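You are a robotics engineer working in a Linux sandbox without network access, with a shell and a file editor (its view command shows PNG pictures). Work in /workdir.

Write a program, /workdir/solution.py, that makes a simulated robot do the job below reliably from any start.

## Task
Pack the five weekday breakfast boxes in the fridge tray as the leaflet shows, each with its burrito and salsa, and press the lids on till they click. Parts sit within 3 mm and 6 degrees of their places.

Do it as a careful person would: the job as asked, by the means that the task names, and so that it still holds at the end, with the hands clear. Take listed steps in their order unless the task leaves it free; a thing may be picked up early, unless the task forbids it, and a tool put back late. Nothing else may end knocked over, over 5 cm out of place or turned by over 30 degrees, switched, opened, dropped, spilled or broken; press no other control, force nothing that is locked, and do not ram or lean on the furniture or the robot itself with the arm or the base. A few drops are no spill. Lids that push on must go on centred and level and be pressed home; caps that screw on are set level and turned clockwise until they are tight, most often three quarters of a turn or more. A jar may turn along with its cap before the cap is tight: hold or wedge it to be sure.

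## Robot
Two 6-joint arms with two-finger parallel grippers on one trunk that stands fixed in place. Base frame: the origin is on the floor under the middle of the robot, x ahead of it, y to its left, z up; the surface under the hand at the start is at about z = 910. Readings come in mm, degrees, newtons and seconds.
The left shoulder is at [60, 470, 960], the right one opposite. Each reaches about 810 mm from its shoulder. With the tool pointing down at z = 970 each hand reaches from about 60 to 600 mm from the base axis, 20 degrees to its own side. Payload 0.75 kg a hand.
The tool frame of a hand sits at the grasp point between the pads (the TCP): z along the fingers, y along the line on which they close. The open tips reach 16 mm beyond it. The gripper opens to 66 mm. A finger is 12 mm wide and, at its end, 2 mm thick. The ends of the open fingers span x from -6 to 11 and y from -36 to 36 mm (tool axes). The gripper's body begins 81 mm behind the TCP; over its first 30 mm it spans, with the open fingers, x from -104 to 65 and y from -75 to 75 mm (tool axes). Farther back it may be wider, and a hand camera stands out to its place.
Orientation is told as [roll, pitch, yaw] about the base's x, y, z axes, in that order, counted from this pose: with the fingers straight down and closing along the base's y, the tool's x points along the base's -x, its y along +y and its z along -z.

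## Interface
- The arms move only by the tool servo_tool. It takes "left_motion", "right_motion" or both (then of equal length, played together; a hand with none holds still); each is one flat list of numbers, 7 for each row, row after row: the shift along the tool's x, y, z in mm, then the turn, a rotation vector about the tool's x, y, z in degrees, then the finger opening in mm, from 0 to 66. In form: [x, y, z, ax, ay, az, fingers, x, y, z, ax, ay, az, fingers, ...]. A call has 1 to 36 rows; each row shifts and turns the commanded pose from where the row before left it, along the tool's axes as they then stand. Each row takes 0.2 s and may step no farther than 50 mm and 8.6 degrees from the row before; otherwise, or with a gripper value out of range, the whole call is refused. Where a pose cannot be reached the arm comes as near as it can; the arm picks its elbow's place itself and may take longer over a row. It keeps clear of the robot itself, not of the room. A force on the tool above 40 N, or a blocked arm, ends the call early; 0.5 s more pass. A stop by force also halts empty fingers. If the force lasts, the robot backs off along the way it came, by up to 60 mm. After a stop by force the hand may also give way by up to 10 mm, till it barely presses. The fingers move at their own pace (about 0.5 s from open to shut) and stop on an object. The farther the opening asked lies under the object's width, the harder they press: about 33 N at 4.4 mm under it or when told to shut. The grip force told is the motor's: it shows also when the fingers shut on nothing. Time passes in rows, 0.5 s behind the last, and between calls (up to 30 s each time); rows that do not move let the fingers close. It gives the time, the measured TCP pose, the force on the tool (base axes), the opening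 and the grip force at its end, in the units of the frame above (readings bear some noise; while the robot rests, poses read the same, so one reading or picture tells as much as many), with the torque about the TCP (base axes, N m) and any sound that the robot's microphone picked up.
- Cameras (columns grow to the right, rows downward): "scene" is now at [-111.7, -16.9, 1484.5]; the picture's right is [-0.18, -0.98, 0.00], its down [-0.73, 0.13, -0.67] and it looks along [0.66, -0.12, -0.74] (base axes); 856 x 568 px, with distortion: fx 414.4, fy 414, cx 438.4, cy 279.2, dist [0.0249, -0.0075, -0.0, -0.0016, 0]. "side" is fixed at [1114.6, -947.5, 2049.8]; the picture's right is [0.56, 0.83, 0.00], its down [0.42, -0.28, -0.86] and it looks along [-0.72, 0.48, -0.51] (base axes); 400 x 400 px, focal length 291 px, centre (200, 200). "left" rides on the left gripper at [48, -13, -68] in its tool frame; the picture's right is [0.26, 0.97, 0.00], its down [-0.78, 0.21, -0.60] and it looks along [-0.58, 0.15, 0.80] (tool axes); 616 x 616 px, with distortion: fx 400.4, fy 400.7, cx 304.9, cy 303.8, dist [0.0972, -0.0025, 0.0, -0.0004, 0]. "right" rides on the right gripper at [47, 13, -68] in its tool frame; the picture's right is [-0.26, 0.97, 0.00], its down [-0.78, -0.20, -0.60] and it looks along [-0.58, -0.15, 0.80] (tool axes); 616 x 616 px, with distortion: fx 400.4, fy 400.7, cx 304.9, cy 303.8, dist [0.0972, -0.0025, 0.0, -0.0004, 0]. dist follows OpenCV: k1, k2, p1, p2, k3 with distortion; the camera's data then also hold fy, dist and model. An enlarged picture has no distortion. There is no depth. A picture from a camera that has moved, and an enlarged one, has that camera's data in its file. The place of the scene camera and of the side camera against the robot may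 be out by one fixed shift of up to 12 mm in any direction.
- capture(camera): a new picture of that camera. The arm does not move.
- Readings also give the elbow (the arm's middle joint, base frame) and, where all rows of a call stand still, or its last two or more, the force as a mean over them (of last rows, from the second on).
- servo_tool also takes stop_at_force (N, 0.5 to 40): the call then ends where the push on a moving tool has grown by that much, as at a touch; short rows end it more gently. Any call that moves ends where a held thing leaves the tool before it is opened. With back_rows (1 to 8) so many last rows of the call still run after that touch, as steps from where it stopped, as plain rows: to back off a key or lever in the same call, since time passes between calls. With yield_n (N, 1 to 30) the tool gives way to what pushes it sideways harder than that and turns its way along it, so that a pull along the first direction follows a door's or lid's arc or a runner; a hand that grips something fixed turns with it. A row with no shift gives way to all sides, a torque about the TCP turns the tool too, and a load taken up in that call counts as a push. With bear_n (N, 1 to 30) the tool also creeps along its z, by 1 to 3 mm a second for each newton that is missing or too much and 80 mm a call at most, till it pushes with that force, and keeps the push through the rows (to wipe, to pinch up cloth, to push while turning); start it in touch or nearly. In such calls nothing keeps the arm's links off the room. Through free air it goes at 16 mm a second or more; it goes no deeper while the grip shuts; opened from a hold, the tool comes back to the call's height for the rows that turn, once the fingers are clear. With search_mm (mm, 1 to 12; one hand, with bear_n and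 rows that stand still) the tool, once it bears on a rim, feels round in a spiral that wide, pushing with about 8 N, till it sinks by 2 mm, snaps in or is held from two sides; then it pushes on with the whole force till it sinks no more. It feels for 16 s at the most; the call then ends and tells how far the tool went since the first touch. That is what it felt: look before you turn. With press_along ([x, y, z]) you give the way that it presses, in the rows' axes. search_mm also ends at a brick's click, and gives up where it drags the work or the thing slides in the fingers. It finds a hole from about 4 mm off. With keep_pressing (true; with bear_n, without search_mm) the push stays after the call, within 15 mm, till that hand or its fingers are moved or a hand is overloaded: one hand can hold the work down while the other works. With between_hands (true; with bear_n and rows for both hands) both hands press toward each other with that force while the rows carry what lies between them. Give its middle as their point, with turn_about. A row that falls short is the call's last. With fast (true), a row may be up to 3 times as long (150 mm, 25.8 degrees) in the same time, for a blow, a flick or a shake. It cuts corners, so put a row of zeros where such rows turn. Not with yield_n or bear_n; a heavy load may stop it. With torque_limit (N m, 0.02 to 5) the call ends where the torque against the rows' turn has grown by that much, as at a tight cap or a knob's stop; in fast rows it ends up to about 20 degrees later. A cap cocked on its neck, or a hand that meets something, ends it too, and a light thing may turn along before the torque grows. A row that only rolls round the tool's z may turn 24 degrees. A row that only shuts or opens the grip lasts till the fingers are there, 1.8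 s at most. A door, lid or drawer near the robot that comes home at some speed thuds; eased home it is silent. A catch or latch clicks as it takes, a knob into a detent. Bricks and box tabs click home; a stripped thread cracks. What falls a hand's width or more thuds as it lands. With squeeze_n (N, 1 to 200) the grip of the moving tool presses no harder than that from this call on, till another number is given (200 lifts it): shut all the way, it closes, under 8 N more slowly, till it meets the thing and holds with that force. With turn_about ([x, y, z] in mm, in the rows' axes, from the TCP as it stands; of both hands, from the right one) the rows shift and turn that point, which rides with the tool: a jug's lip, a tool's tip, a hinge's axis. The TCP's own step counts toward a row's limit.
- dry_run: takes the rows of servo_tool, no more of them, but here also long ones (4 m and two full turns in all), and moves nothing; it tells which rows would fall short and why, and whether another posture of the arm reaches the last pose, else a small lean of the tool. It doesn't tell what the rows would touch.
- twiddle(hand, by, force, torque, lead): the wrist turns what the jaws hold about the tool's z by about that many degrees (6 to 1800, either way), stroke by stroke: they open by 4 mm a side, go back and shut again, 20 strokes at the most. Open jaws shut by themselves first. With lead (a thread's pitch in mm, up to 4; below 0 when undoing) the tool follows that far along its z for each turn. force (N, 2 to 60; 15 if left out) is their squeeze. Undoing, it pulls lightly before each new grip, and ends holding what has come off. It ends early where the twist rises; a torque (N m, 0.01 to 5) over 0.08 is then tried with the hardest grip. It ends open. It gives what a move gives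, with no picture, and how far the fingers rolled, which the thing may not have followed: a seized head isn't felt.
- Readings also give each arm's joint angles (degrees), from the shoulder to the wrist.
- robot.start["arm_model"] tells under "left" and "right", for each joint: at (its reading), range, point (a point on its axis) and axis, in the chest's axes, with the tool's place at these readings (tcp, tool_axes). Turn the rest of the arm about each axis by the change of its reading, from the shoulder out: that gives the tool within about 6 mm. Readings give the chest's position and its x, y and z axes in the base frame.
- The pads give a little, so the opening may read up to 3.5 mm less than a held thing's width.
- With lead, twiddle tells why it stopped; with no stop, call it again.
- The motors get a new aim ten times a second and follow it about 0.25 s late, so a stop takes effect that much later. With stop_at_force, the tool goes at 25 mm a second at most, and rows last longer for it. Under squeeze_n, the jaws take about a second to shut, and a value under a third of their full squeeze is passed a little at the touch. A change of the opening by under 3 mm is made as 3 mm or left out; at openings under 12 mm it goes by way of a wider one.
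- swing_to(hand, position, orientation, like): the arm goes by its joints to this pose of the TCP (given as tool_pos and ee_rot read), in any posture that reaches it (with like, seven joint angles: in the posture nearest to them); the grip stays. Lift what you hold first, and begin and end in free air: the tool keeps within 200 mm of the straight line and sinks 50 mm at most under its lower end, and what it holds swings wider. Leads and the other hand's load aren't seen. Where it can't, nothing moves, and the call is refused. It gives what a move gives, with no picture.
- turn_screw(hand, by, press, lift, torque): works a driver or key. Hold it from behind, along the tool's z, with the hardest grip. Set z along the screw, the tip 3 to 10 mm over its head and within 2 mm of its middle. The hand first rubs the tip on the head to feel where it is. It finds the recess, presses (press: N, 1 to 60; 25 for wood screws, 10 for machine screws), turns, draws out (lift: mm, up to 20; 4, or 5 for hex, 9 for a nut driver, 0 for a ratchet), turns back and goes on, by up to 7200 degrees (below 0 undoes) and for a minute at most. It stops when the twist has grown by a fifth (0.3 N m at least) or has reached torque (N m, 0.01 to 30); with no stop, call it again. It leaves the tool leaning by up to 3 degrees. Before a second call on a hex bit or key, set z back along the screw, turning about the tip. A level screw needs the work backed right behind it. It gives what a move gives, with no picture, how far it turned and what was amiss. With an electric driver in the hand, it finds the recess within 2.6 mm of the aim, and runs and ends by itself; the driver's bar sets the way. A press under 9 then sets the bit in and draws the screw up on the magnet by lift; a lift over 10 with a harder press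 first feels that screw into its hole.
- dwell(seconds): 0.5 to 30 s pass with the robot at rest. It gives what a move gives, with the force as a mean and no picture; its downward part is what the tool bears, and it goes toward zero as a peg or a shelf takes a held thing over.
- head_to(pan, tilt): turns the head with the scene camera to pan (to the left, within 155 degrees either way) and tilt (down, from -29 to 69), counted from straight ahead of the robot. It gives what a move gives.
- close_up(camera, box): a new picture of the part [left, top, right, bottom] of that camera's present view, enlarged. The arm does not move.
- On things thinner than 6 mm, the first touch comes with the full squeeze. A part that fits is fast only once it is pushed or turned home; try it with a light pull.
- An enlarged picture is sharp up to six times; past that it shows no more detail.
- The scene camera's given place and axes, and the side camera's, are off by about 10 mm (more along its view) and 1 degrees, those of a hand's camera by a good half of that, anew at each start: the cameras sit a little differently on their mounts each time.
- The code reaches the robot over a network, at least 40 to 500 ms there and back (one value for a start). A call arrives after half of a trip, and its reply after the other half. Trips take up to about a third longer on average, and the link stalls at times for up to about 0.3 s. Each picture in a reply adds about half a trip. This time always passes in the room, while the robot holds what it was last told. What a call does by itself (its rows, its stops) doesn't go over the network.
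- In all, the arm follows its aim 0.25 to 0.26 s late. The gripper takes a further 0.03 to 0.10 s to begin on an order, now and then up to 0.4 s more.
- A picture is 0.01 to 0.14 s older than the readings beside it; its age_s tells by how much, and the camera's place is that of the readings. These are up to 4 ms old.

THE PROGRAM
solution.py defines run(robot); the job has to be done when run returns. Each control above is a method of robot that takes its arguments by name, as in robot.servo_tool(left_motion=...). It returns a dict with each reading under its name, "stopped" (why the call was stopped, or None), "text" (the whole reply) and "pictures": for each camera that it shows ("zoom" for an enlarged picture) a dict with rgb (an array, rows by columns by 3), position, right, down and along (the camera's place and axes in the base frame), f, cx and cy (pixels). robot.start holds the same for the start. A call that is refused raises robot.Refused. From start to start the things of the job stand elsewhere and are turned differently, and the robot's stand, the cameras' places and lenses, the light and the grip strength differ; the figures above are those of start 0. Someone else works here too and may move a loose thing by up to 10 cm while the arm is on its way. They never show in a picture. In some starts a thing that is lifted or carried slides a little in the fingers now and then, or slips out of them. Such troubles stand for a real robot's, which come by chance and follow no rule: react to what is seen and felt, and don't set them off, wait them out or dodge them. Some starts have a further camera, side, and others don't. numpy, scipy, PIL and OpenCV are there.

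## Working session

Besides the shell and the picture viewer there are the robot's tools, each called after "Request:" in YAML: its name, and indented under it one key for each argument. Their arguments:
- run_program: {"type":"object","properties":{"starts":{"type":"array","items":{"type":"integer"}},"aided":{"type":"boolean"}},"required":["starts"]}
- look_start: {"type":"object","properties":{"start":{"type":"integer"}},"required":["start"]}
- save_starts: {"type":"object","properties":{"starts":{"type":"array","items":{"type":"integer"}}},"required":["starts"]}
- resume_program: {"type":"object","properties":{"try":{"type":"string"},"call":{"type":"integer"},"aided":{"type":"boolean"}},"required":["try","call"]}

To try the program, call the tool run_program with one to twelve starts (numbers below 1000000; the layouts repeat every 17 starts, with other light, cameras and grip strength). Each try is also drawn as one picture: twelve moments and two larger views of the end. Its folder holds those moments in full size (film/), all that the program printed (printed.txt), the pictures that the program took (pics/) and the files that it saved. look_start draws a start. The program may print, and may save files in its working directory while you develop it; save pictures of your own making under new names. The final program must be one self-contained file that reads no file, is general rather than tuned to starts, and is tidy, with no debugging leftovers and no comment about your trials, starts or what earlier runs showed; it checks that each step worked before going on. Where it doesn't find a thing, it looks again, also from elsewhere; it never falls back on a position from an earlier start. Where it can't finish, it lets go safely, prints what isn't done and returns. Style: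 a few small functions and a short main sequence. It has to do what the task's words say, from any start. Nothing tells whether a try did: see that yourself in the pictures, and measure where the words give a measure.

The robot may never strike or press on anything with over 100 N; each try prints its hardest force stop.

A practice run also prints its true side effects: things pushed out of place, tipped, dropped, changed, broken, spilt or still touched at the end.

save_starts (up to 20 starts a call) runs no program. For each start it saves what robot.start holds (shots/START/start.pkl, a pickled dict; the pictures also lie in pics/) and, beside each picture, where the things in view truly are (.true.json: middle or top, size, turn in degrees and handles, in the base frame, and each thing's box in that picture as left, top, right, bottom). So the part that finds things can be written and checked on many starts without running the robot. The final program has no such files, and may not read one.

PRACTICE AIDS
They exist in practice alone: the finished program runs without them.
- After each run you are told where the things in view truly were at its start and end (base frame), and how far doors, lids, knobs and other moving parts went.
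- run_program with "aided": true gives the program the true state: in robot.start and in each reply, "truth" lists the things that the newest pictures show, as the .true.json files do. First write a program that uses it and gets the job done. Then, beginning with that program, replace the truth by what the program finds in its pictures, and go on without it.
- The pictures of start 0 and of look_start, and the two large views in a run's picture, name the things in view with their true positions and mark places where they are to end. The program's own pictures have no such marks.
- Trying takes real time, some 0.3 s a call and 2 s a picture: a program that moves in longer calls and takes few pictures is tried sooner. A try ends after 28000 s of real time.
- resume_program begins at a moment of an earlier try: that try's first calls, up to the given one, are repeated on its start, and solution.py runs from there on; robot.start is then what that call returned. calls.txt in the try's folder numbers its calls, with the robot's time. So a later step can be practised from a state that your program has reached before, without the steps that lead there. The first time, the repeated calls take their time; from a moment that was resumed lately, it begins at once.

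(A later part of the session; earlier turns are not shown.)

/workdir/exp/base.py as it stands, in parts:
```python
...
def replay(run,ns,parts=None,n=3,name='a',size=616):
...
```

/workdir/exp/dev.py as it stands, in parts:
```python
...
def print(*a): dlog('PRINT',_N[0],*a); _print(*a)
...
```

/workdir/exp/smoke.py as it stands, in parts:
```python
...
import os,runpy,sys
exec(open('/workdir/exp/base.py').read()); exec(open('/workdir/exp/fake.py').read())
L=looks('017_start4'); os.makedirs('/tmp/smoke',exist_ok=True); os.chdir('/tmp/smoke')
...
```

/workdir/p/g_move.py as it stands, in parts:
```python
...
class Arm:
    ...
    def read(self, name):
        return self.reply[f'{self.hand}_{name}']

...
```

Request:
run_program:
  starts: [31,32,20,18,28,27,25,22]
  aided: true

```text
start 31: the program ran to its end; ended at 2522 s after 1062 calls; force stops 0; side effects: none; picture: runs/030_start31/film.png
truly, at the start (base frame, mm): fridge tray middle [546.0, -74.0, 918.0], turned -90.0 degrees; breakfast box middle [429.0, 318.0, 926.0], turned -175.0 degrees; red-taped burrito middle [350.0, 167.0, 931.0], turned -87.0 degrees; salsa cup middle [303.0, -211.0, 930.0], turned -82.0 degrees; breakfast box middle [614.0, 278.0, 926.0], turned 177.0 degrees; green-taped burrito middle [357.0, -140.0, 931.0], turned -88.0 degrees; salsa cup middle [397.0, -216.0, 930.0], turned -98.0 degrees; breakfast box middle [762.0, 265.0, 926.0], turned -70.0 degrees; red-taped burrito middle [365.0, -3.0, 931.0], turned -95.0 degrees; salsa cup middle [333.0, -272.0, 930.0], turned -89.0 degrees; breakfast box middle [345.0, 325.0, 926.0], turned 179.0 degrees; green-taped burrito middle [358.0, 85.0, 931.0], turned -68.0 degrees; salsa cup middle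 [350.0, -339.0, 930.0], turned -85.0 degrees; breakfast box middle [522.0, 273.0, 926.0], turned 180.0 degrees; red-taped burrito middle [366.0, -81.0, 931.0], turned -88.0 degrees; salsa cup middle [451.0, -340.0, 930.0], turned 71.0 degrees
truly, at the end (base frame, mm): fridge tray middle [547.0, -74.0, 918.0], turned -90.0 degrees; breakfast box middle [557.0, 97.0, 932.0], turned -90.0 degrees; red-taped burrito middle [583.0, 97.0, 941.0], turned -89.0 degrees; salsa cup middle [498.0, 13.0, 940.0], turned -15.0 degrees; breakfast box middle [555.0, 14.0, 932.0], turned -90.0 degrees; green-taped burrito middle [579.0, -161.0, 941.0], turned -90.0 degrees; salsa cup middle [499.0, -244.0, 940.0], turned -98.0 degrees; breakfast box middle [556.0, -68.0, 936.0], turned -90.0 degrees; red-taped burrito middle [580.0, -73.0, 944.0], turned -90.0 degrees; salsa cup middle [499.0, -161.0, 940.0], turned 100.0 degrees; breakfast box middle [555.0, -161.0, 932.0], turned -90.0 degrees; green-taped burrito middle [580.0, 14.0, 941.0], turned -91.0 degrees; salsa cup middle [501.0, -74.0, 943.0], turned -148.0 degrees; breakfast box middle [557.0, -244.0, 932.0], turned -90.0 degrees; red-taped burrito middle [581.0, -244.0, 941.0], turned -90.0 degrees; salsa cup middle [500.0, 98.0, 940.0], turned 139.0 degrees
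Trying again: the blue box has moved
Trying again: the green burrito has slipped
Trying again: the green burrito has slipped
Trying again: the green burrito has slipped
Trying again: the green burrito has moved
Trying again: the clear lid does not go down
Trying again: the clear lid does not go down
Trying again: a lid did not click
Trying again: the clear lid has slipped
All five boxes are packed and their lids have clicked.

start 32: the program ran to its end; ended at 5677 s after 2249 calls; force stops 0; side effects: none; picture: runs/030_start32/film.png
truly, at the start (base frame, mm): fridge tray middle [556.0, -82.0, 918.0], turned -90.0 degrees; breakfast box middle [427.0, 293.0, 926.0], turned 174.0 degrees; red-taped burrito middle [364.0, 153.0, 931.0], turned -85.0 degrees; salsa cup middle [316.0, -209.0, 930.0], turned -99.0 degrees; breakfast box middle [675.0, 255.0, 926.0], turned 161.0 degrees; green-taped burrito middle [368.0, -145.0, 931.0], turned -87.0 degrees; salsa cup middle [409.0, -214.0, 930.0], turned -101.0 degrees; breakfast box middle [812.0, 255.0, 926.0], turned -167.0 degrees; red-taped burrito middle [376.0, 3.0, 931.0], turned -82.0 degrees; salsa cup middle [407.0, -276.0, 930.0], turned -2.0 degrees; breakfast box middle [333.0, 303.0, 926.0], turned -176.0 degrees; green-taped burrito middle [380.0, 85.0, 931.0], turned -93.0 degrees; salsa cup middle [328.0, -326.0, 930.0], turned 57.0 degrees; breakfast box middle [531.0, 279.0, 926.0], turned -179.0 degrees; red-taped burrito middle [374.0, -70.0, 931.0], turned -83.0 degrees; salsa cup middle [414.0, -336.0, 930.0], turned -91.0 degrees
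truly, at the end (base frame, mm): fridge tray middle [557.0, -81.0, 918.0], turned -90.0 degrees; breakfast box middle [565.0, 91.0, 932.0], turned -90.0 degrees; red-taped burrito middle [590.0, 93.0, 941.0], turned -91.0 degrees; salsa cup middle [508.0, 91.0, 940.0], turned -26.0 degrees; breakfast box middle [565.0, 4.0, 932.0], turned -90.0 degrees; green-taped burrito middle [633.0, -149.0, 945.0], turned -117.0 degrees; salsa cup middle [527.0, -257.0, 941.0], turned -101.0 degrees; breakfast box middle [566.0, -79.0, 932.0], turned -90.0 degrees; red-taped burrito middle [589.0, -83.0, 941.0], turned -82.0 degrees; salsa cup middle [508.0, -80.0, 940.0], turned 90.0 degrees; breakfast box middle [566.0, -182.0, 944.0], turned -90.0 degrees; green-taped burrito middle [536.0, -147.0, 943.0], turned 90.0 degrees; salsa cup middle [328.0, -326.0, 930.0], turned 57.0 degrees; breakfast box middle [584.0, -256.0, 937.0], turned -92.0 degrees; red-taped burrito middle [610.0, -256.0, 949.0], turned -97.0 degrees; salsa cup middle [414.0, -336.0, 930.0], turned -91.0 degrees
held thing left the tool; the commanded pose is now the measured one
Trying again: the green burrito does not go down
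Trying again: the green burrito does not go down
Trying again: the green burrito has slipped
Trying again: the green burrito has slipped
Trying again: stopped in row 4 (right hand): the held thing left the tool; the commanded pose is now the measured one
Trying again: stopped in row 5 (right hand): the held thing left the tool; the commanded pose is now the measured one
Trying again: the green burrito has slipped
Trying again: the green burrito does not go down
Trying again: the green burrito has slipped
Trying again: the green burrito has slipped
Trying again: the green burrito has slipped
Trying again: stopped in row 4 (right hand): the held thing left the tool; the commanded pose is now the measured one
Trying again: the green burrito does not go down
Trying again: the green burrito has slipped
Trying again: the green burrito has slipped
Trying again: stopped in row 4 (right hand): the held thing left the tool; the commanded pose is now the measured one
Trying again: the green burrito has slipped
Trying again: the green burrito has slipped
Trying again: the green burrito does not go down
Trying again: stopped in row 6 (right hand): the held thing left the tool; the commanded pose is now the measured one
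Trying again: the green burrito does not go down
Trying again: the green burrito has slipped
Trying again: stopped in row 4 (right hand): the held thing left the tool; the commanded pose is now the measured one
Trying again: the green burrito has slipped
Trying again: the green burrito has slipped
Trying again: stopped in row 4 (right hand): the held thing left the tool; the commanded pose is now the measured one
Trying again: the green burrito has slipped
Trying again: the green burrito has slipped
Trying again: stopped in row 4 (right hand): the held thing left the tool; the commanded pose is now the measured one
Trying again: the green burrito has slipped
Trying again: the green burrito has slipped
Trying again: stopped in row 13 (right hand): the held thing left the tool; the commanded pose is now the measured one
Trying again: the red burrito has slipped
Trying again: the clear lid does not get over its place
Trying again: the fingers did not get down at the red burrito
Trying again: the red burrito has slipped
Not done: TUE burrito, WED burrito, THU burrito, FRI burrito, TUE cup, WED cup, THU cup, TUE lid, WED lid, THU lid, FRI lid

start 20: the program ran to its end; ended at 4622 s after 2111 calls; force stops 0; side effects: none; picture: runs/030_start20/film.png
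truly, at the start (base frame, mm): fridge tray middle [546.0, -74.0, 918.0], turned -90.0 degrees; breakfast box middle [430.0, 291.0, 926.0], turned 178.0 degrees; red-taped burrito middle [354.0, 147.0, 931.0], turned -78.0 degrees; salsa cup middle [328.0, -203.0, 930.0], turned -169.0 degrees; breakfast box middle [632.0, 294.0, 926.0], turned 176.0 degrees; green-taped burrito middle [366.0, -133.0, 931.0], turned -83.0 degrees; salsa cup middle [400.0, -199.0, 930.0], turned -85.0 degrees; breakfast box middle [767.0, 273.0, 926.0], turned -55.0 degrees; red-taped burrito middle [367.0, -1.0, 931.0], turned -82.0 degrees; salsa cup middle [335.0, -290.0, 930.0], turned -112.0 degrees; breakfast box middle [341.0, 380.0, 926.0], turned 173.0 degrees; green-taped burrito middle [350.0, 72.0, 931.0], turned -88.0 degrees; salsa cup middle [308.0, -366.0, 930.0], turned 26.0 degrees; breakfast box middle [534.0, 302.0, 926.0], turned 169.0 degrees; red-taped burrito middle [362.0, -68.0, 931.0], turned -88.0 degrees; salsa cup middle [432.0, -341.0, 930.0], turned -94.0 degrees
truly, at the end (base frame, mm): fridge tray middle [547.0, -73.0, 918.0], turned -90.0 degrees; breakfast box middle [555.0, 98.0, 932.0], turned -90.0 degrees; red-taped burrito middle [354.0, 148.0, 931.0], turned -79.0 degrees; salsa cup middle [328.0, -203.0, 930.0], turned -169.0 degrees; breakfast box middle [555.0, 12.0, 932.0], turned -90.0 degrees; green-taped burrito middle [576.0, -159.0, 943.0], turned -90.0 degrees; salsa cup middle [400.0, -199.0, 930.0], turned -85.0 degrees; breakfast box middle [556.0, -74.0, 932.0], turned -91.0 degrees; red-taped burrito middle [367.0, -1.0, 931.0], turned -82.0 degrees; salsa cup middle [335.0, -290.0, 930.0], turned -112.0 degrees; breakfast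 box middle [554.0, -158.0, 932.0], turned -90.0 degrees; green-taped burrito middle [306.0, -116.0, 930.0], turned -178.0 degrees; salsa cup middle [308.0, -366.0, 930.0], turned 26.0 degrees; breakfast box middle [557.0, -245.0, 932.0], turned -90.0 degrees; red-taped burrito middle [580.0, -245.0, 941.0], turned -90.0 degrees; salsa cup middle [432.0, -341.0, 930.0], turned -94.0 degrees
anded pose is now the measured one
Trying again: the green burrito has slipped
Trying again: the green burrito has slipped
Trying again: stopped in row 4 (right hand): the held thing left the tool; the commanded pose is now the measured one
Trying again: stopped in row 5 (right hand): the held thing left the tool; the commanded pose is now the measured one
Trying again: stopped in row 4 (right hand): the held thing left the tool; the commanded pose is now the measured one
Trying again: stopped in row 8 (right hand): the held thing left the tool; the commanded pose is now the measured one
Trying again: stopped in row 5 (right hand): the held thing left the tool; the commanded pose is now the measured one
Trying again: stopped in row 4 (right hand): the held thing left the tool; the commanded pose is now the measured one
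Trying again: stopped in row 5 (right hand): the held thing left the tool; the commanded pose is now the measured one
Trying again: stopped in row 4 (right hand): the held thing left the tool; the commanded pose is now the measured one
Trying again: stopped in row 6 (right hand): the held thing left the tool; the commanded pose is now the measured one
Trying again: stopped in row 4 (right hand): the held thing left the tool; the commanded pose is now the measured one
Trying again: stopped in row 4 (right hand): the held thing left the tool; the commanded pose is now the measured one
Trying again: stopped in row 4 (right hand): the held thing left the tool; the commanded pose is now the measured one
Trying again: the green burrito has slipped
Trying again: stopped in row 4 (right hand): the held thing left the tool; the commanded pose is now the measured one
Trying again: the green burrito has slipped
Trying again: the green burrito has slipped
Trying again: stopped in row 4 (right hand): the held thing left the tool; the commanded pose is now the measured one
Trying again: the green burrito has slipped
Trying again: stopped in row 5 (right hand): the held thing left the tool; the commanded pose is now the measured one
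Trying again: stopped in row 4 (right hand): the held thing left the tool; the commanded pose is now the measured one
Trying again: the green burrito has slipped
Trying again: stopped in row 4 (right hand): the held thing left the tool; the commanded pose is now the measured one
Not done: MON burrito, TUE burrito, WED burrito, THU burrito, MON cup, TUE cup, WED cup, THU cup, FRI cup, MON lid, TUE lid, WED lid, THU lid, FRI lid

start 18: the program ran to its end; ended at 3374 s after 1458 calls; force stops 0; side effects: none; picture: runs/030_start18/film.png
truly, at the start (base frame, mm): fridge tray middle [547.0, 26.0, 918.0], turned -90.0 degrees; breakfast box middle [448.0, 406.0, 926.0], turned -179.0 degrees; red-taped burrito middle [355.0, 247.0, 931.0], turned -87.0 degrees; salsa cup middle [342.0, -119.0, 930.0], turned -96.0 degrees; breakfast box middle [705.0, 444.0, 926.0], turned 14.0 degrees; green-taped burrito middle [368.0, -56.0, 931.0], turned -90.0 degrees; salsa cup middle [403.0, -131.0, 930.0], turned -95.0 degrees; breakfast box middle [774.0, 304.0, 926.0], turned -88.0 degrees; red-taped burrito middle [353.0, 113.0, 931.0], turned -86.0 degrees; salsa cup middle [391.0, -229.0, 930.0], turned -98.0 degrees; breakfast box middle [350.0, 386.0, 926.0], turned -13.0 degrees; green-taped burrito middle [370.0, 180.0, 931.0], turned -85.0 degrees; salsa cup middle [324.0, -219.0, 930.0], turned -65.0 degrees; breakfast box middle [586.0, 380.0, 926.0], turned -19.0 degrees; red-taped burrito middle [342.0, 30.0, 931.0], turned -86.0 degrees; salsa cup middle [461.0, -228.0, 930.0], turned -165.0 degrees
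truly, at the end (base frame, mm): fridge tray middle [545.0, 27.0, 918.0], turned -89.0 degrees; breakfast box middle [550.0, 202.0, 936.0], turned -89.0 degrees; red-taped burrito middle [578.0, 197.0, 944.0], turned -89.0 degrees; salsa cup middle [342.0, -119.0, 930.0], turned -96.0 degrees; breakfast box middle [554.0, 111.0, 932.0], turned -89.0 degrees; green-taped burrito middle [579.0, -60.0, 941.0], turned -90.0 degrees; salsa cup middle [498.0, 112.0, 940.0], turned 54.0 degrees; breakfast box middle [553.0, 26.0, 932.0], turned -89.0 degrees; red-taped burrito middle [576.0, 25.0, 941.0], turned -89.0 degrees; salsa cup middle [497.0, -59.0, 940.0], turned -175.0 degrees; breakfast box middle [554.0, -59.0, 932.0], turned -90.0 degrees; green-taped burrito middle [578.0, 112.0, 941.0], turned -90.0 degrees; salsa cup middle [496.0, 25.0, 940.0], turned -124.0 degrees; breakfast box middle [555.0, -147.0, 932.0], turned -89.0 degrees; red-taped burrito middle [580.0, -146.0, 941.0], turned -89.0 degrees; salsa cup middle [498.0, -147.0, 940.0], turned 149.0 degrees
Trying again: the green burrito has slipped
Trying again: the green burrito has slipped
Trying again: the green burrito has slipped
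Trying again: the green burrito has slipped
Trying again: the green burrito has slipped
Trying again: the fingers did not get down at the red burrito
Trying again: the fingers missed the red burrito
Trying again: the fingers missed the red burrito
Trying again: the red burrito has moved
Trying again: the red burrito has moved
Trying again: the red burrito has moved
Trying again: the red burrito has moved
Trying again: the red burrito has moved
Trying again: the red burrito has moved
Trying again: the red burrito has moved
Trying again: the red burrito has moved
Trying again: the red burrito has moved
Trying again: the fingers missed the red burrito
Trying again: the red burrito has moved
Trying again: the red burrito has moved
Trying again: the fingers missed the red burrito
Trying again: the red burrito has moved
Trying again: the clear lid does not go down
Not done: MON burrito, MON cup, MON lid

start 28: the program ran to its end; ended at 2474 s after 1241 calls; force stops 0; side effects: none; picture: runs/030_start28/film.png
truly, at the start (base frame, mm): fridge tray middle [546.0, -74.0, 918.0], turned -90.0 degrees; breakfast box middle [423.0, 358.0, 926.0], turned -9.0 degrees; red-taped burrito middle [356.0, 160.0, 931.0], turned -85.0 degrees; salsa cup middle [323.0, -199.0, 930.0], turned -72.0 degrees; breakfast box middle [603.0, 274.0, 926.0], turned 176.0 degrees; green-taped burrito middle [374.0, -132.0, 931.0], turned -89.0 degrees; salsa cup middle [402.0, -215.0, 930.0], turned -83.0 degrees; breakfast box middle [755.0, 344.0, 926.0], turned -55.0 degrees; red-taped burrito middle [374.0, 7.0, 931.0], turned -88.0 degrees; salsa cup middle [317.0, -266.0, 930.0], turned -99.0 degrees; breakfast box middle [315.0, 307.0, 926.0], turned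 5.0 degrees; green-taped burrito middle [340.0, 79.0, 931.0], turned -90.0 degrees; salsa cup middle [319.0, -342.0, 930.0], turned -64.0 degrees; breakfast box middle [518.0, 291.0, 926.0], turned -178.0 degrees; red-taped burrito middle [364.0, -59.0, 931.0], turned -92.0 degrees; salsa cup middle [422.0, -351.0, 930.0], turned 148.0 degrees
truly, at the end (base frame, mm): fridge tray middle [547.0, -74.0, 918.0], turned -90.0 degrees; breakfast box middle [557.0, 97.0, 932.0], turned -90.0 degrees; red-taped burrito middle [581.0, 97.0, 941.0], turned -90.0 degrees; salsa cup middle [500.0, 10.0, 940.0], turned -16.0 degrees; breakfast box middle [557.0, 10.0, 932.0], turned -90.0 degrees; green-taped burrito middle [579.0, -160.0, 941.0], turned -90.0 degrees; salsa cup middle [498.0, -245.0, 940.0], turned -122.0 degrees; breakfast box middle [555.0, -74.0, 932.0], turned -90.0 degrees; red-taped burrito middle [581.0, -74.0, 941.0], turned -89.0 degrees; salsa cup middle [499.0, -161.0, 940.0], turned 140.0 degrees; breakfast box middle [555.0, -159.0, 932.0], turned -90.0 degrees; green-taped burrito middle [583.0, 12.0, 940.0], turned -90.0 degrees; salsa cup middle [498.0, -75.0, 940.0], turned 28.0 degrees; breakfast box middle [554.0, -245.0, 932.0], turned -90.0 degrees; red-taped burrito middle [580.0, -245.0, 941.0], turned -90.0 degrees; salsa cup middle [505.0, 99.0, 940.0], turned -124.0 degrees
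Trying again: the red burrito has slipped
Trying again: the red burrito has slipped
Trying again: the red burrito has slipped
Trying again: the green burrito has slipped
Trying again: stopped in row 5 (left hand): the held thing left the tool; the commanded pose is now the measured one
Trying again: stopped in row 6 (left hand): the held thing left the tool; the commanded pose is now the measured one
Trying again: the green burrito has slipped
Trying again: the green burrito has slipped
Trying again: the green burrito has slipped
Trying again: stopped in row 4 (left hand): the held thing left the tool; the commanded pose is now the measured one
Trying again: stopped in row 4 (left hand): the held thing left the tool; the commanded pose is now the measured one
Trying again: the green burrito has slipped
Trying again: the green burrito has slipped
Trying again: the red burrito has slipped
Trying again: the red burrito has slipped
Trying again: the clear lid does not go down
All five boxes are packed and their lids have clicked.

start 27: the program ran to its end; ended at 4872 s after 2111 calls; force stops 1, the hardest at 40 N; side effects: none; picture: runs/030_start27/film.png
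truly, at the start (base frame, mm): fridge tray middle [546.0, -74.0, 918.0], turned -90.0 degrees; breakfast box middle [436.0, 308.0, 926.0], turned -179.0 degrees; red-taped burrito middle [345.0, 143.0, 931.0], turned -86.0 degrees; salsa cup middle [322.0, -234.0, 930.0], turned 8.0 degrees; breakfast box middle [612.0, 305.0, 926.0], turned 176.0 degrees; green-taped burrito middle [348.0, -137.0, 931.0], turned -88.0 degrees; salsa cup middle [404.0, -226.0, 930.0], turned -93.0 degrees; breakfast box middle [714.0, 256.0, 926.0], turned 8.0 degrees; red-taped burrito middle [343.0, 3.0, 931.0], turned -101.0 degrees; salsa cup middle [325.0, -310.0, 930.0], turned 100.0 degrees; breakfast box middle [350.0, 327.0, 926.0], turned 175.0 degrees; green-taped burrito middle [374.0, 81.0, 931.0], turned -89.0 degrees; salsa cup middle [616.0, -558.0, 930.0], turned -119.0 degrees; breakfast box middle [524.0, 313.0, 926.0], turned -176.0 degrees; red-taped burrito middle [349.0, -67.0, 931.0], turned -86.0 degrees; salsa cup middle [402.0, -345.0, 930.0], turned -58.0 degrees
truly, at the end (base frame, mm): fridge tray middle [544.0, -74.0, 918.0], turned -90.0 degrees; breakfast box middle [554.0, 98.0, 932.0], turned -91.0 degrees; red-taped burrito middle [579.0, 99.0, 941.0], turned -91.0 degrees; salsa cup middle [499.0, 98.0, 940.0], turned 78.0 degrees; breakfast box middle [554.0, 14.0, 932.0], turned -90.0 degrees; green-taped burrito middle [580.0, -118.0, 961.0], turned 90.0 degrees; salsa cup middle [497.0, -245.0, 940.0], turned -132.0 degrees; breakfast box middle [551.0, -72.0, 932.0], turned -90.0 degrees; red-taped burrito middle [575.0, -71.0, 941.0], turned -88.0 degrees; salsa cup middle [498.0, -68.0, 940.0], turned -17.0 degrees; breakfast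 box middle [551.0, -162.0, 932.0], turned -90.0 degrees; green-taped burrito middle [578.0, -166.0, 941.0], turned -91.0 degrees; salsa cup middle [616.0, -558.0, 930.0], turned -119.0 degrees; breakfast box middle [553.0, -245.0, 932.0], turned -90.0 degrees; red-taped burrito middle [578.0, -245.0, 941.0], turned -90.0 degrees; salsa cup middle [402.0, -345.0, 930.0], turned -58.0 degrees
 the green burrito
Trying again: stopped in row 6 (right hand): the force on the tool passed its limit at 40 N (the readings are from after the stop); the commanded pose is now the measured one
Trying again: the green burrito has slipped
Trying again: the fingers missed the green burrito
Trying again: the green burrito has moved
Trying again: the green burrito has moved
Trying again: the fingers missed the green burrito
Trying again: the green burrito has slipped
Trying again: the fingers missed the green burrito
Trying again: the green burrito has slipped
Trying again: the green burrito has slipped
Trying again: stopped in row 4 (right hand): the held thing left the tool; the commanded pose is now the measured one
Trying again: the green burrito has slipped
Trying again: the green burrito has moved
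Trying again: stopped in row 4 (right hand): the held thing left the tool; the commanded pose is now the measured one
Trying again: the green burrito has slipped
Trying again: the green burrito has slipped
Trying again: stopped in row 4 (right hand): the held thing left the tool; the commanded pose is now the measured one
Trying again: stopped in row 4 (right hand): the held thing left the tool; the commanded pose is now the measured one
Trying again: the green burrito has moved
Trying again: the green burrito has slipped
Trying again: stopped in row 4 (right hand): the held thing left the tool; the commanded pose is now the measured one
Trying again: stopped in row 4 (right hand): the held thing left the tool; the commanded pose is now the measured one
Trying again: the fingers missed the green burrito
Trying again: the green burrito has slipped
Trying again: the fingers missed the green burrito
Trying again: stopped in row 4 (right hand): the held thing left the tool; the commanded pose is now the measured one
Trying again: the green burrito has slipped
Trying again: stopped in row 4 (right hand): the held thing left the tool; the commanded pose is now the measured one
Trying again: the green burrito has slipped
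Trying again: the green burrito has slipped
Trying again: the green burrito has slipped
Trying again: the green burrito has slipped
Trying again: stopped in row 12 (right hand): the held thing left the tool; the commanded pose is now the measured one
Trying again: the green burrito has moved
Trying again: the fingers did not get down at the clear lid
Not done: TUE burrito, WED burrito, THU burrito, TUE cup, WED cup, THU cup, TUE lid, WED lid, THU lid

start 25: the program ran to its end; ended at 1875 s after 794 calls; force stops 0; side effects: none; picture: runs/030_start25/film.png
truly, at the start (base frame, mm): fridge tray middle [551.0, 37.0, 918.0], turned -90.0 degrees; breakfast box middle [435.0, 405.0, 926.0], turned -178.0 degrees; red-taped burrito middle [374.0, 252.0, 931.0], turned -85.0 degrees; salsa cup middle [303.0, -113.0, 930.0], turned 179.0 degrees; breakfast box middle [622.0, 407.0, 926.0], turned 6.0 degrees; green-taped burrito middle [378.0, -32.0, 931.0], turned -94.0 degrees; salsa cup middle [385.0, -101.0, 930.0], turned -95.0 degrees; breakfast box middle [790.0, 382.0, 926.0], turned 29.0 degrees; red-taped burrito middle [356.0, 99.0, 931.0], turned -95.0 degrees; salsa cup middle [399.0, -172.0, 930.0], turned -106.0 degrees; breakfast box middle [345.0, 404.0, 926.0], turned 178.0 degrees; green-taped burrito middle [358.0, 174.0, 931.0], turned -75.0 degrees; salsa cup middle [313.0, -206.0, 930.0], turned -99.0 degrees; breakfast box middle [536.0, 424.0, 926.0], turned 179.0 degrees; red-taped burrito middle [362.0, 32.0, 931.0], turned -88.0 degrees; salsa cup middle [442.0, -243.0, 930.0], turned -65.0 degrees
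truly, at the end (base frame, mm): fridge tray middle [551.0, 37.0, 918.0], turned -90.0 degrees; breakfast box middle [558.0, 209.0, 932.0], turned -90.0 degrees; red-taped burrito middle [582.0, 210.0, 941.0], turned -89.0 degrees; salsa cup middle [503.0, 121.0, 940.0], turned 178.0 degrees; breakfast box middle [559.0, 122.0, 932.0], turned -90.0 degrees; green-taped burrito middle [586.0, -49.0, 941.0], turned -90.0 degrees; salsa cup middle [505.0, -135.0, 940.0], turned 133.0 degrees; breakfast box middle [561.0, 36.0, 932.0], turned -89.0 degrees; red-taped burrito middle [585.0, 37.0, 941.0], turned -88.0 degrees; salsa cup middle [504.0, -49.0, 940.0], turned -80.0 degrees; breakfast box middle [560.0, -49.0, 932.0], turned -90.0 degrees; green-taped burrito middle [585.0, 122.0, 941.0], turned -90.0 degrees; salsa cup middle [503.0, 34.0, 940.0], turned -60.0 degrees; breakfast box middle [561.0, -135.0, 932.0], turned -89.0 degrees; red-taped burrito middle [585.0, -136.0, 941.0], turned -89.0 degrees; salsa cup middle [501.0, 210.0, 940.0], turned 175.0 degrees
Trying again: the green burrito has slipped
Trying again: the green burrito has slipped
All five boxes are packed and their lids have clicked.

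start 22: the program ran to its end; ended at 5003 s after 1954 calls; force stops 1, the hardest at 63 N; side effects: week burrito0 on the floor; week box2 on the floor; week burrito2 broken; picture: runs/030_start22/film.png
truly, at the start (base frame, mm): fridge tray middle [544.0, -58.0, 918.0], turned -90.0 degrees; breakfast box middle [437.0, 292.0, 926.0], turned -180.0 degrees; red-taped burrito middle [364.0, 160.0, 931.0], turned -92.0 degrees; salsa cup middle [303.0, -263.0, 930.0], turned -173.0 degrees; breakfast box middle [606.0, 291.0, 926.0], turned 179.0 degrees; green-taped burrito middle [338.0, -146.0, 931.0], turned -93.0 degrees; salsa cup middle [402.0, -214.0, 930.0], turned -90.0 degrees; breakfast box middle [773.0, 273.0, 926.0], turned 134.0 degrees; red-taped burrito middle [367.0, 6.0, 931.0], turned -87.0 degrees; salsa cup middle [381.0, -281.0, 930.0], turned -83.0 degrees; breakfast box middle [346.0, 304.0, 926.0], turned -171.0 degrees; green-taped burrito middle [360.0, 91.0, 931.0], turned -93.0 degrees; salsa cup middle [331.0, -359.0, 930.0], turned -146.0 degrees; breakfast box middle [513.0, 313.0, 926.0], turned -179.0 degrees; red-taped burrito middle [352.0, -68.0, 931.0], turned -72.0 degrees; salsa cup middle [451.0, -342.0, 930.0], turned -127.0 degrees
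truly, at the end (base frame, mm): fridge tray middle [543.0, -57.0, 918.0], turned -90.0 degrees; breakfast box middle [550.0, 116.0, 932.0], turned -90.0 degrees; salsa cup middle [494.0, 29.0, 940.0], turned -119.0 degrees; breakfast box middle [550.0, 29.0, 932.0], turned -90.0 degrees; green-taped burrito middle [338.0, -146.0, 931.0], turned -93.0 degrees; salsa cup middle [497.0, -229.0, 940.0], turned 159.0 degrees; red-taped burrito middle [343.0, 7.0, 945.0], turned -86.0 degrees; salsa cup middle [381.0, -281.0, 930.0], turned -83.0 degrees; breakfast box middle [412.0, -32.0, 926.0], turned 0.0 degrees; green-taped burrito middle [576.0, 28.0, 941.0], turned -89.0 degrees; salsa cup middle [331.0, -359.0, 930.0], turned -146.0 degrees; breakfast box middle [553.0, -230.0, 932.0], turned -89.0 degrees; red-taped burrito middle [578.0, -229.0, 941.0], turned -90.0 degrees; salsa cup middle [451.0, -342.0, 930.0], turned -127.0 degrees; box lid middle [348.0, -501.0, 924.0], turned 3.0 degrees; box lid middle [440.0, -492.0, 924.0], turned -3.0 degrees
 down
Trying again: the orange box does not go down
Trying again: stopped in row 4 (left hand): the force on the tool passed its limit at 63 N (the readings are from after the stop); the commanded pose is now the measured one
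Trying again: the orange box does not go down
Trying again: the yellow box has slipped
Trying again: the yellow box has slipped
Trying again: the yellow box has slipped
Trying again: the yellow box has slipped
Trying again: the yellow box has slipped
Trying again: the yellow box has slipped
Trying again: the yellow box has slipped
Trying again: the yellow box has slipped
Trying again: the yellow box has slipped
Trying again: the yellow box has slipped
Trying again: the yellow box has slipped
Trying again: the yellow box has slipped
Trying again: the yellow box has slipped
Trying again: the yellow box has slipped
Trying again: the yellow box has slipped
Trying again: the yellow box has slipped
Trying again: the yellow box has slipped
Trying again: the red burrito has slipped
Trying again: the red burrito has slipped
Trying again: the red burrito has moved
Trying again: the red burrito has slipped
Trying again: the red burrito has moved
Trying again: stopped in row 9 (left hand): the held thing left the tool; the commanded pose is now the measured one
Trying again: the red burrito has moved
Trying again: the red burrito has slipped
Trying again: the red burrito has moved
Trying again: the red burrito has slipped
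Trying again: stopped in row 13 (left hand): the held thing left the tool; the commanded pose is now the measured one
Trying again: the red burrito has moved
Trying again: stopped in row 5 (right hand): the held thing left the tool; the commanded pose is now the measured one
Trying again: the red burrito has slipped
Trying again: the red burrito is not where it was put
Trying again: the green burrito has slipped
Trying again: the green burrito does not get over its place
Trying again: the green burrito has slipped
Trying again: stopped in row 4 (left hand): the held thing left the tool; the commanded pose is now the measured one
Trying again: the green burrito has slipped
Trying again: the red burrito has moved
Trying again: the fingers missed the red burrito
Trying again: stopped in row 9 (right hand): the held thing left the tool; the commanded pose is now the measured one
Trying again: the clear lid does not go down
Not done: THU box, MON burrito, WED burrito, THU burrito, MON cup, WED cup, THU cup, MON lid, WED lid, THU lid
```

```bash
cd /workdir; cat > exp/brief.py <<'E'
import sys,re
run=sys.argv[1]; pat=sys.argv[2] if len(sys.argv)>2 else ''; n=int(sys.argv[3]) if len(sys.argv)>3 else 99
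out=[]; cur=''
for l in open(f'/workdir/runs/{run}/log.txt'):
    w=l.split()
    if l.startswith('PICK'): out.append(cur); cur=f'{w[1]} {w[2][0]}{w[3][:3]} {w[4]} {w[5]}'
    elif l.startswith('DRAG'): out.append(cur); cur=f'{w[1]} DRAG {w[2]}'
    elif l.startswith('PLACE'): cur+=' ->'+','.join('%.0f'%float(x) for x in re.findall(r'-?[\d.]+',l.split('[')[1]))
    elif l.startswith('PRINT'): cur+=' !'+' '.join(w[4:]).replace('the commanded pose is now the measured one','').replace('the ','')[:46]
    elif 'ACCEPT' in l or 'REJECT' in l: cur+=' '+w[0][:3]+'['+' '.join(l.split('[')[-1].replace(']','').split())+']' if '[' in l else ' REJ?'
    elif 'snap' in l: cur+=' snap'
    elif 'thud' in l: cur+=' THUD'
    elif 'LOST' in l: cur+=' LOST'
    elif l.startswith('PRESS'): cur+=' press'
    elif l.startswith('   bear'): cur+=' b'+w[2]
out.append(cur)
for l in [l for l in out if re.search(pat,l)][:n]: print(l)
E
for s in 25 31 28; do echo == $s; python3 exp/brief.py 030_start$s bur 16; done
```

```text
== 25
200 rbur (371,31,910,1) R3/35 ->593,-139,919,0 ACC[-1.4 -1.3 -0.3 -0.3]
221 gbur (386,-34,910,-5) R3/51 ->593,-53,919,-1 !green burrito has slipped
246 gbur (385,-35,910,-4) R3/46 ->593,-53,919,-1 !green burrito has slipped
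272 gbur (385,-36,910,-4) R3/55 ->593,-53,919,-1 ACC[0.4 0.3 0. -0.1]
297 rbur (366,97,910,-6) L3/46 ->595,33,919,0 ACC[-1.2 0. -0.4 0.6]
319 gbur (368,173,910,14) L3/35 ->594,118,919,-1 ACC[-0.1 0.3 -0.1 -0.2]
344 rbur (386,250,910,5) L3/28 ->595,205,919,0 ACC[-1. -0.3 -0.2 0.5]
== 31
235 rbur (374,-84,910,1) R3/20 ->587,-250,919,-1 ACC[-0.3 0.2 -0.5 -0.9]
259 gbur (366,-143,910,1) R3/28 ->588,-164,918,0 ACC[-1.5 0.7 -0.2 0.]
279 rbur (375,-6,910,-6) R3/41 ->588,-78,918,-1 REJ[-1. -0.6 -0.4 0.4]
300 rbur (587,-79,918,-0) R3/46 ->588,-78,918,-1 ACC[-0.1 -0.6 -0.3 0.7]
322 gbur (368,83,910,22) L3/55 ->590,8,918,0 !green burrito has slipped
341 gbur (367,84,910,23) L3/51 !green burrito has slipped
359 gbur (366,84,910,23) L3/55 !green burrito has slipped
376 gbur (364,84,910,23) L3/51 ->590,8,918,0 REJ[-3.4 8. -1.1 0.3]
408 gbur (586,16,918,0) L3/55 !green burrito has moved
415 gbur (589,10,918,3) L3/55 ->590,8,918,0 ACC[-0.7 -0.6 -0.2 -0.6]
436 rbur (361,164,910,3) L3/41 ->591,93,918,-1 ACC[0.7 -0.5 0.2 0.2]
== 28
222 rbur (359,-59,910,-2) R3/28 ->575,-246,919,0 ACC[-0.6 1.1 0.2 -0.2]
242 gbur (368,-132,910,1) R3/28 ->574,-159,919,0 ACC[-0.7 -0.9 -0.3 -0.1]
262 rbur (368,7,910,1) R3/35 ->575,-74,918,0 !red burrito has slipped
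288 rbur (369,7,910,1) R3/41 ->575,-74,918,0 !red burrito has slipped
307 rbur (367,6,910,1) R3/46 ->575,-74,918,0 !red burrito has slipped
326 rbur (365,8,910,1) R3/51 ->575,-74,918,0 ACC[0.1 0.8 -0.1 0.7]
346 gbur (334,80,910,-1) L3/51 !green burrito has slipped !stopped in row 5 (left hand): held thing left 
368 gbur (332,75,910,-2) L3/55 !stopped in row 6 (left hand): held thing left 
410 gbur (334,71,910,-2) L3/46 ->575,12,918,0 !green burrito has slipped
452 gbur (350,66,910,-0) L3/51 !green burrito has slipped
485 gbur (360,61,910,-0) L3/55 ->575,12,919,0 !green burrito has slipped
530 gbur (377,48,910,-1) L3/55 !stopped in row 4 (left hand): held thing left 
569 gbur (378,45,910,-1) L3/51 !stopped in row 4 (left hand): held thing left 
603 gbur (379,45,910,-1) R3/55 ->575,12,919,0 !green burrito has slipped
627 gbur (378,44,910,-1) L3/46 ->575,12,919,0 !green burrito has slipped
677 gbur (385,42,910,-0) L3/51 ->575,12,919,0 REJ[2.2 -0.6 -0.5 0.5]
```

```bash
cd /workdir && sed -n '/^PICK 200 /,/^ADVANCE 297/p' runs/030_start25/log.txt | grep -v "settle\|ADVANCE" | cut -c1-200 | head -70
```

```text
PICK 200 red burrito (371,31,910,1) R3/35
  look 202 r t=488 gtra:1.00/46 rbur:0.97/58 rbur:1.00/29
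   stroke 204 0 0.5 n 1 [0.6 0.2 0.  0.7 0.2 0.2] F [0.7, 2.0, -0.8]
   fingers 205 0 -> 40.3 8.3 1.9s
  look 207 r t=498 gtra:1.00/28 rbur:0.69/36 gbur:0.67/24 held [ 0.2  0.2 -0.3  0.5 -0.2  0.1] op 40.3
PLACE 207 red burrito [ 593.1 -138.9  919.2] 0
  look 209 r t=504 gtra:0.85/20 gbox:1.00/25 bbox:0.97/37 rbur:0.67/36 clid:1.00/23 held [ 1.6  0.4 -0.6  0.5 -2.  -0.6] op 40.3
   stroke 212 12 -1.4 n 1 [-1.9 -1.  -0.3 -1.9 -0.9  0.3] F [-0.9, -0.2, -1.7]
  look 213 r t=510 bbox:1.00/22 rbur:0.81/36 held [ 0.3  0.3 -0.2  0.4 -0.6 -0.1] op 40.3
   stroke 217 1.5 1.0 n 2 [ 0.4 -0.7  0.3  0.4 -0.2 -0.3] F [2.8, 2.4, -1.0]
   ~ 218 box[561, -135, 932][0, -1, 0]
   fingers 218 45.3 -> 45.1 0.0 1.2s
  look 221 r t=524 gtra:1.00/95 gbox:0.98/52 bbox:1.00/91 rbur:0.95/44 clid:1.00/22
   result [-1.1 -0.9 -0.2  0.1 -0.1 -0.1]
   ACCEPT red burrito 4 [-0.8 -0.5 -0.1  0.1] [-1.4 -1.3 -0.3 -0.3]
PICK 221 green burrito (386,-34,910,-5) R3/51
  look 223 r t=528 gtra:1.00/110 ybox:1.00/22 gbur:0.87/60
   stroke 228 0 0.7 n 2 [-0.4 -0.4  0.  -0.2 -0.5 -0.3] F [0.6, 3.0, -1.1]
   fingers 229 0 -> 40.7 5.1 1.9s
  look 231 r t=543 gtra:1.00/68 gbur:0.69/35 held [ 1.8 -0.7 -0.8  0.3 -2.6  2.4] op 40.7
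PLACE 231 green burrito [593.  -53.3 919. ] -1
  look 233 r t=548 ybox:1.00/22 gbur:0.68/37 held [-0.3 -0.  -0.4  0.   1.7  0.3] op 40.7
   stroke 236 12 -2.0 n 1 [-1.  -0.7 -0.1 -1.  -1.1  0.1] F [-3.5, -3.4, -3.7]
  look 237 r t=554  held [-0.  0. -0. -0.  0.  0.] op 40.7
  look 238 r t=554  held [-0.  0. -0. -0.  0.  0.] op 40.7
TROUBLE in place the green burrito has slipped
PRINT 238 Trying again: the green burrito has slipped
RECOVER 238 
   stroke 241 1 2.1 n 1 [-0.8 -1.3 -0.6 -0.8 -1.   0.6] F [-0.6, -4.8, -1.5]
   fingers 242 45.7 -> 45.5 0.0 1.2s
INSPECT 244 [373.8 -34.9]
  look 246 r t=573 gtra:1.00/153 obox:1.00/40 ybox:1.00/55 gbox:1.00/89 bbox:1.00/31 rbur:1.00/33 rcup:1.00/48 rcup:1.00/48 clid:0.97/35 +green burrito
PICK 246 green burrito (385,-35,910,-4) R3/46
  look 248 r t=578 gtra:1.00/94 gbur:0.86/58
   stroke 251 0 1.2 n 1 [-0.9  0.4  0.  -0.5  0.4 -0.3] F [0.3, 0.4, 0.1]
   fingers 252 0 -> 40.7 4.2 2.0s
  look 254 r t=590 gtra:1.00/51 gbur:0.63/35 held [ 0.9 -1.3 -0.1 -0.3  0.1  0.9] op 40.7
PLACE 254 green burrito [593.  -53.3 918.9] -1
  look 256 r t=595 ybox:1.00/23 held [-0. -0.  0. -0.  0. -0.] op 40.7
  look 257 r t=595 ybox:1.00/23 gbur:0.62/37 held [ 2.7 -0.6 -1.7 -1.  -3.4  0.5] op 40.7
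   stroke 261 12 11.7 n 1 [ 1.  -0.4 -0.   1.  -0.6  0. ] F [-5.8, -6.1, -3.6]
  look 262 r t=604  held [-0.  0.  0.  0.  0.  0.] op 40.7
  look 263 r t=604  held [-0.  0.  0.  0.  0.  0.] op 40.7
TROUBLE in place the green burrito has slipped
PRINT 263 Trying again: the green burrito has slipped
RECOVER 263 
   stroke 267 1 2.9 n 1 [-0.6  0.8  0.  -0.6  0.  -0. ] F [0.1, -2.4, -2.3]
   fingers 268 45.7 -> 45.9 0.1 1.1s
INSPECT 270 [373.  -35.1]
  look 272 r t=625 gtra:0.99/151 obox:1.00/41 ybox:1.00/56 gbox:1.00/89 bbox:1.00/31 rbur:1.00/33 rcup:1.00/48 rcup:1.00/48 rcup:1.00/21 clid:0.97/35 +green burrito
PICK 272 green burrito (385,-36,910,-4) R3/55
  look 274 r t=630 gtra:1.00/118 ybox:1.00/27 gbur:0.90/60
   stroke 280 0 1.3 n 2 [0.  0.4 0.  0.1 0.4 0.1] F [0.4, 1.3, 0.0]
   ~ 281 bur[377, -33, 931][0, 1, 0]
   fingers 281 0 -> 40.3 5.5 2.1s
  look 283 r t=646 gtra:1.00/80 ybox:1.00/27 gbur:0.66/32 held [-0.   0.2 -0.3 -0.3  0.8  0.3] op 40.3
PLACE 283 green burrito [593.  -53.3 919. ] -1
  look 285 r t=651 ybox:1.00/22 gbur:0.67/30 held [ 0.4 -0.1 -0.3 -0.3 -0.4  0.1] op 40.3
   stroke 288 12 -1.1 n 1 [-0.4  0.2 -0.5 -0.4 -0.3  0.5] F [-0.9, 0.4, -1.4]
  look 289 r t=657 gbur:0.66/32 held [-0.5 -0.2  0.2 -0.3  0.7  0.1] op 40.3
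   stroke 292 4.5 1.0 n 1 [ 0.1 -1.   0.1  0.1 -0.5 -0.1] F [4.3, 5.1, -2.0]
   fingers 293 45.3 -> 45.5 0.0 1.3s
  look 296 r t=668 gtra:1.00/35 ybox:1.00/37 gbox:1.00/77 gbur:0.98/44
   result [-0.   0.3  0.2 -0.   0.1 -0.4]
   ACCEPT green burrito 3 [-0.5  0.2  0.3 -0.7] [ 0.4  0.3  0.  -0.1]
PICK 297 red burrito (366,97,910,-6) L3/46
  look 299 l t=678 gtra:1.00/114 rbur:0.91/58
   stroke 305 0 -1.2 n 1 [-0.1 -0.3 -0.  -0.3 -0.3  0.1] F [-0.4, 1.9, -0.5]
   fingers 306 0 -> 40.3 6.7 1.9s
  look 308 l t=694 gtra:1.00/73 rbur:0.75/36 held [ 1.1  0.  -0.7  0.2 -1.4 -0.2] op 40.3
```

```bash
cd /workdir && python3 - <<'E'
exec(open('/workdir/exp/base.py').read())
replay('030_start25',[207,231,237,256,262,283],['burrito'],3,size=560)
E
```

```text
207 red burrito right 0.62/37 [ 1.77  0.46 -1.4   0.15 -1.86 -0.72]
207 green burrito None 0.67/24 [ 0.42  0.67 -0.22 -0.11  0.01 -0.01]
231 green burrito right 0.69/35 [ 1.69 -0.68 -0.89  0.26 -2.36  2.4 ]
237 green burrito right 0.54/37 [-1.   -0.21 -0.6  -0.22  1.71 -0.11]
256 green burrito right 0.53/38 [-1.88  0.26 -0.96  0.62  2.85 -0.22]
262 green burrito right 0.55/40 [ 0.28 -0.25 -0.52 -0.41 -0.05 -0.09]
283 green burrito right 0.73/30 [-1.01 -0.43 -0.08 -1.11  2.08  1.41]
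```

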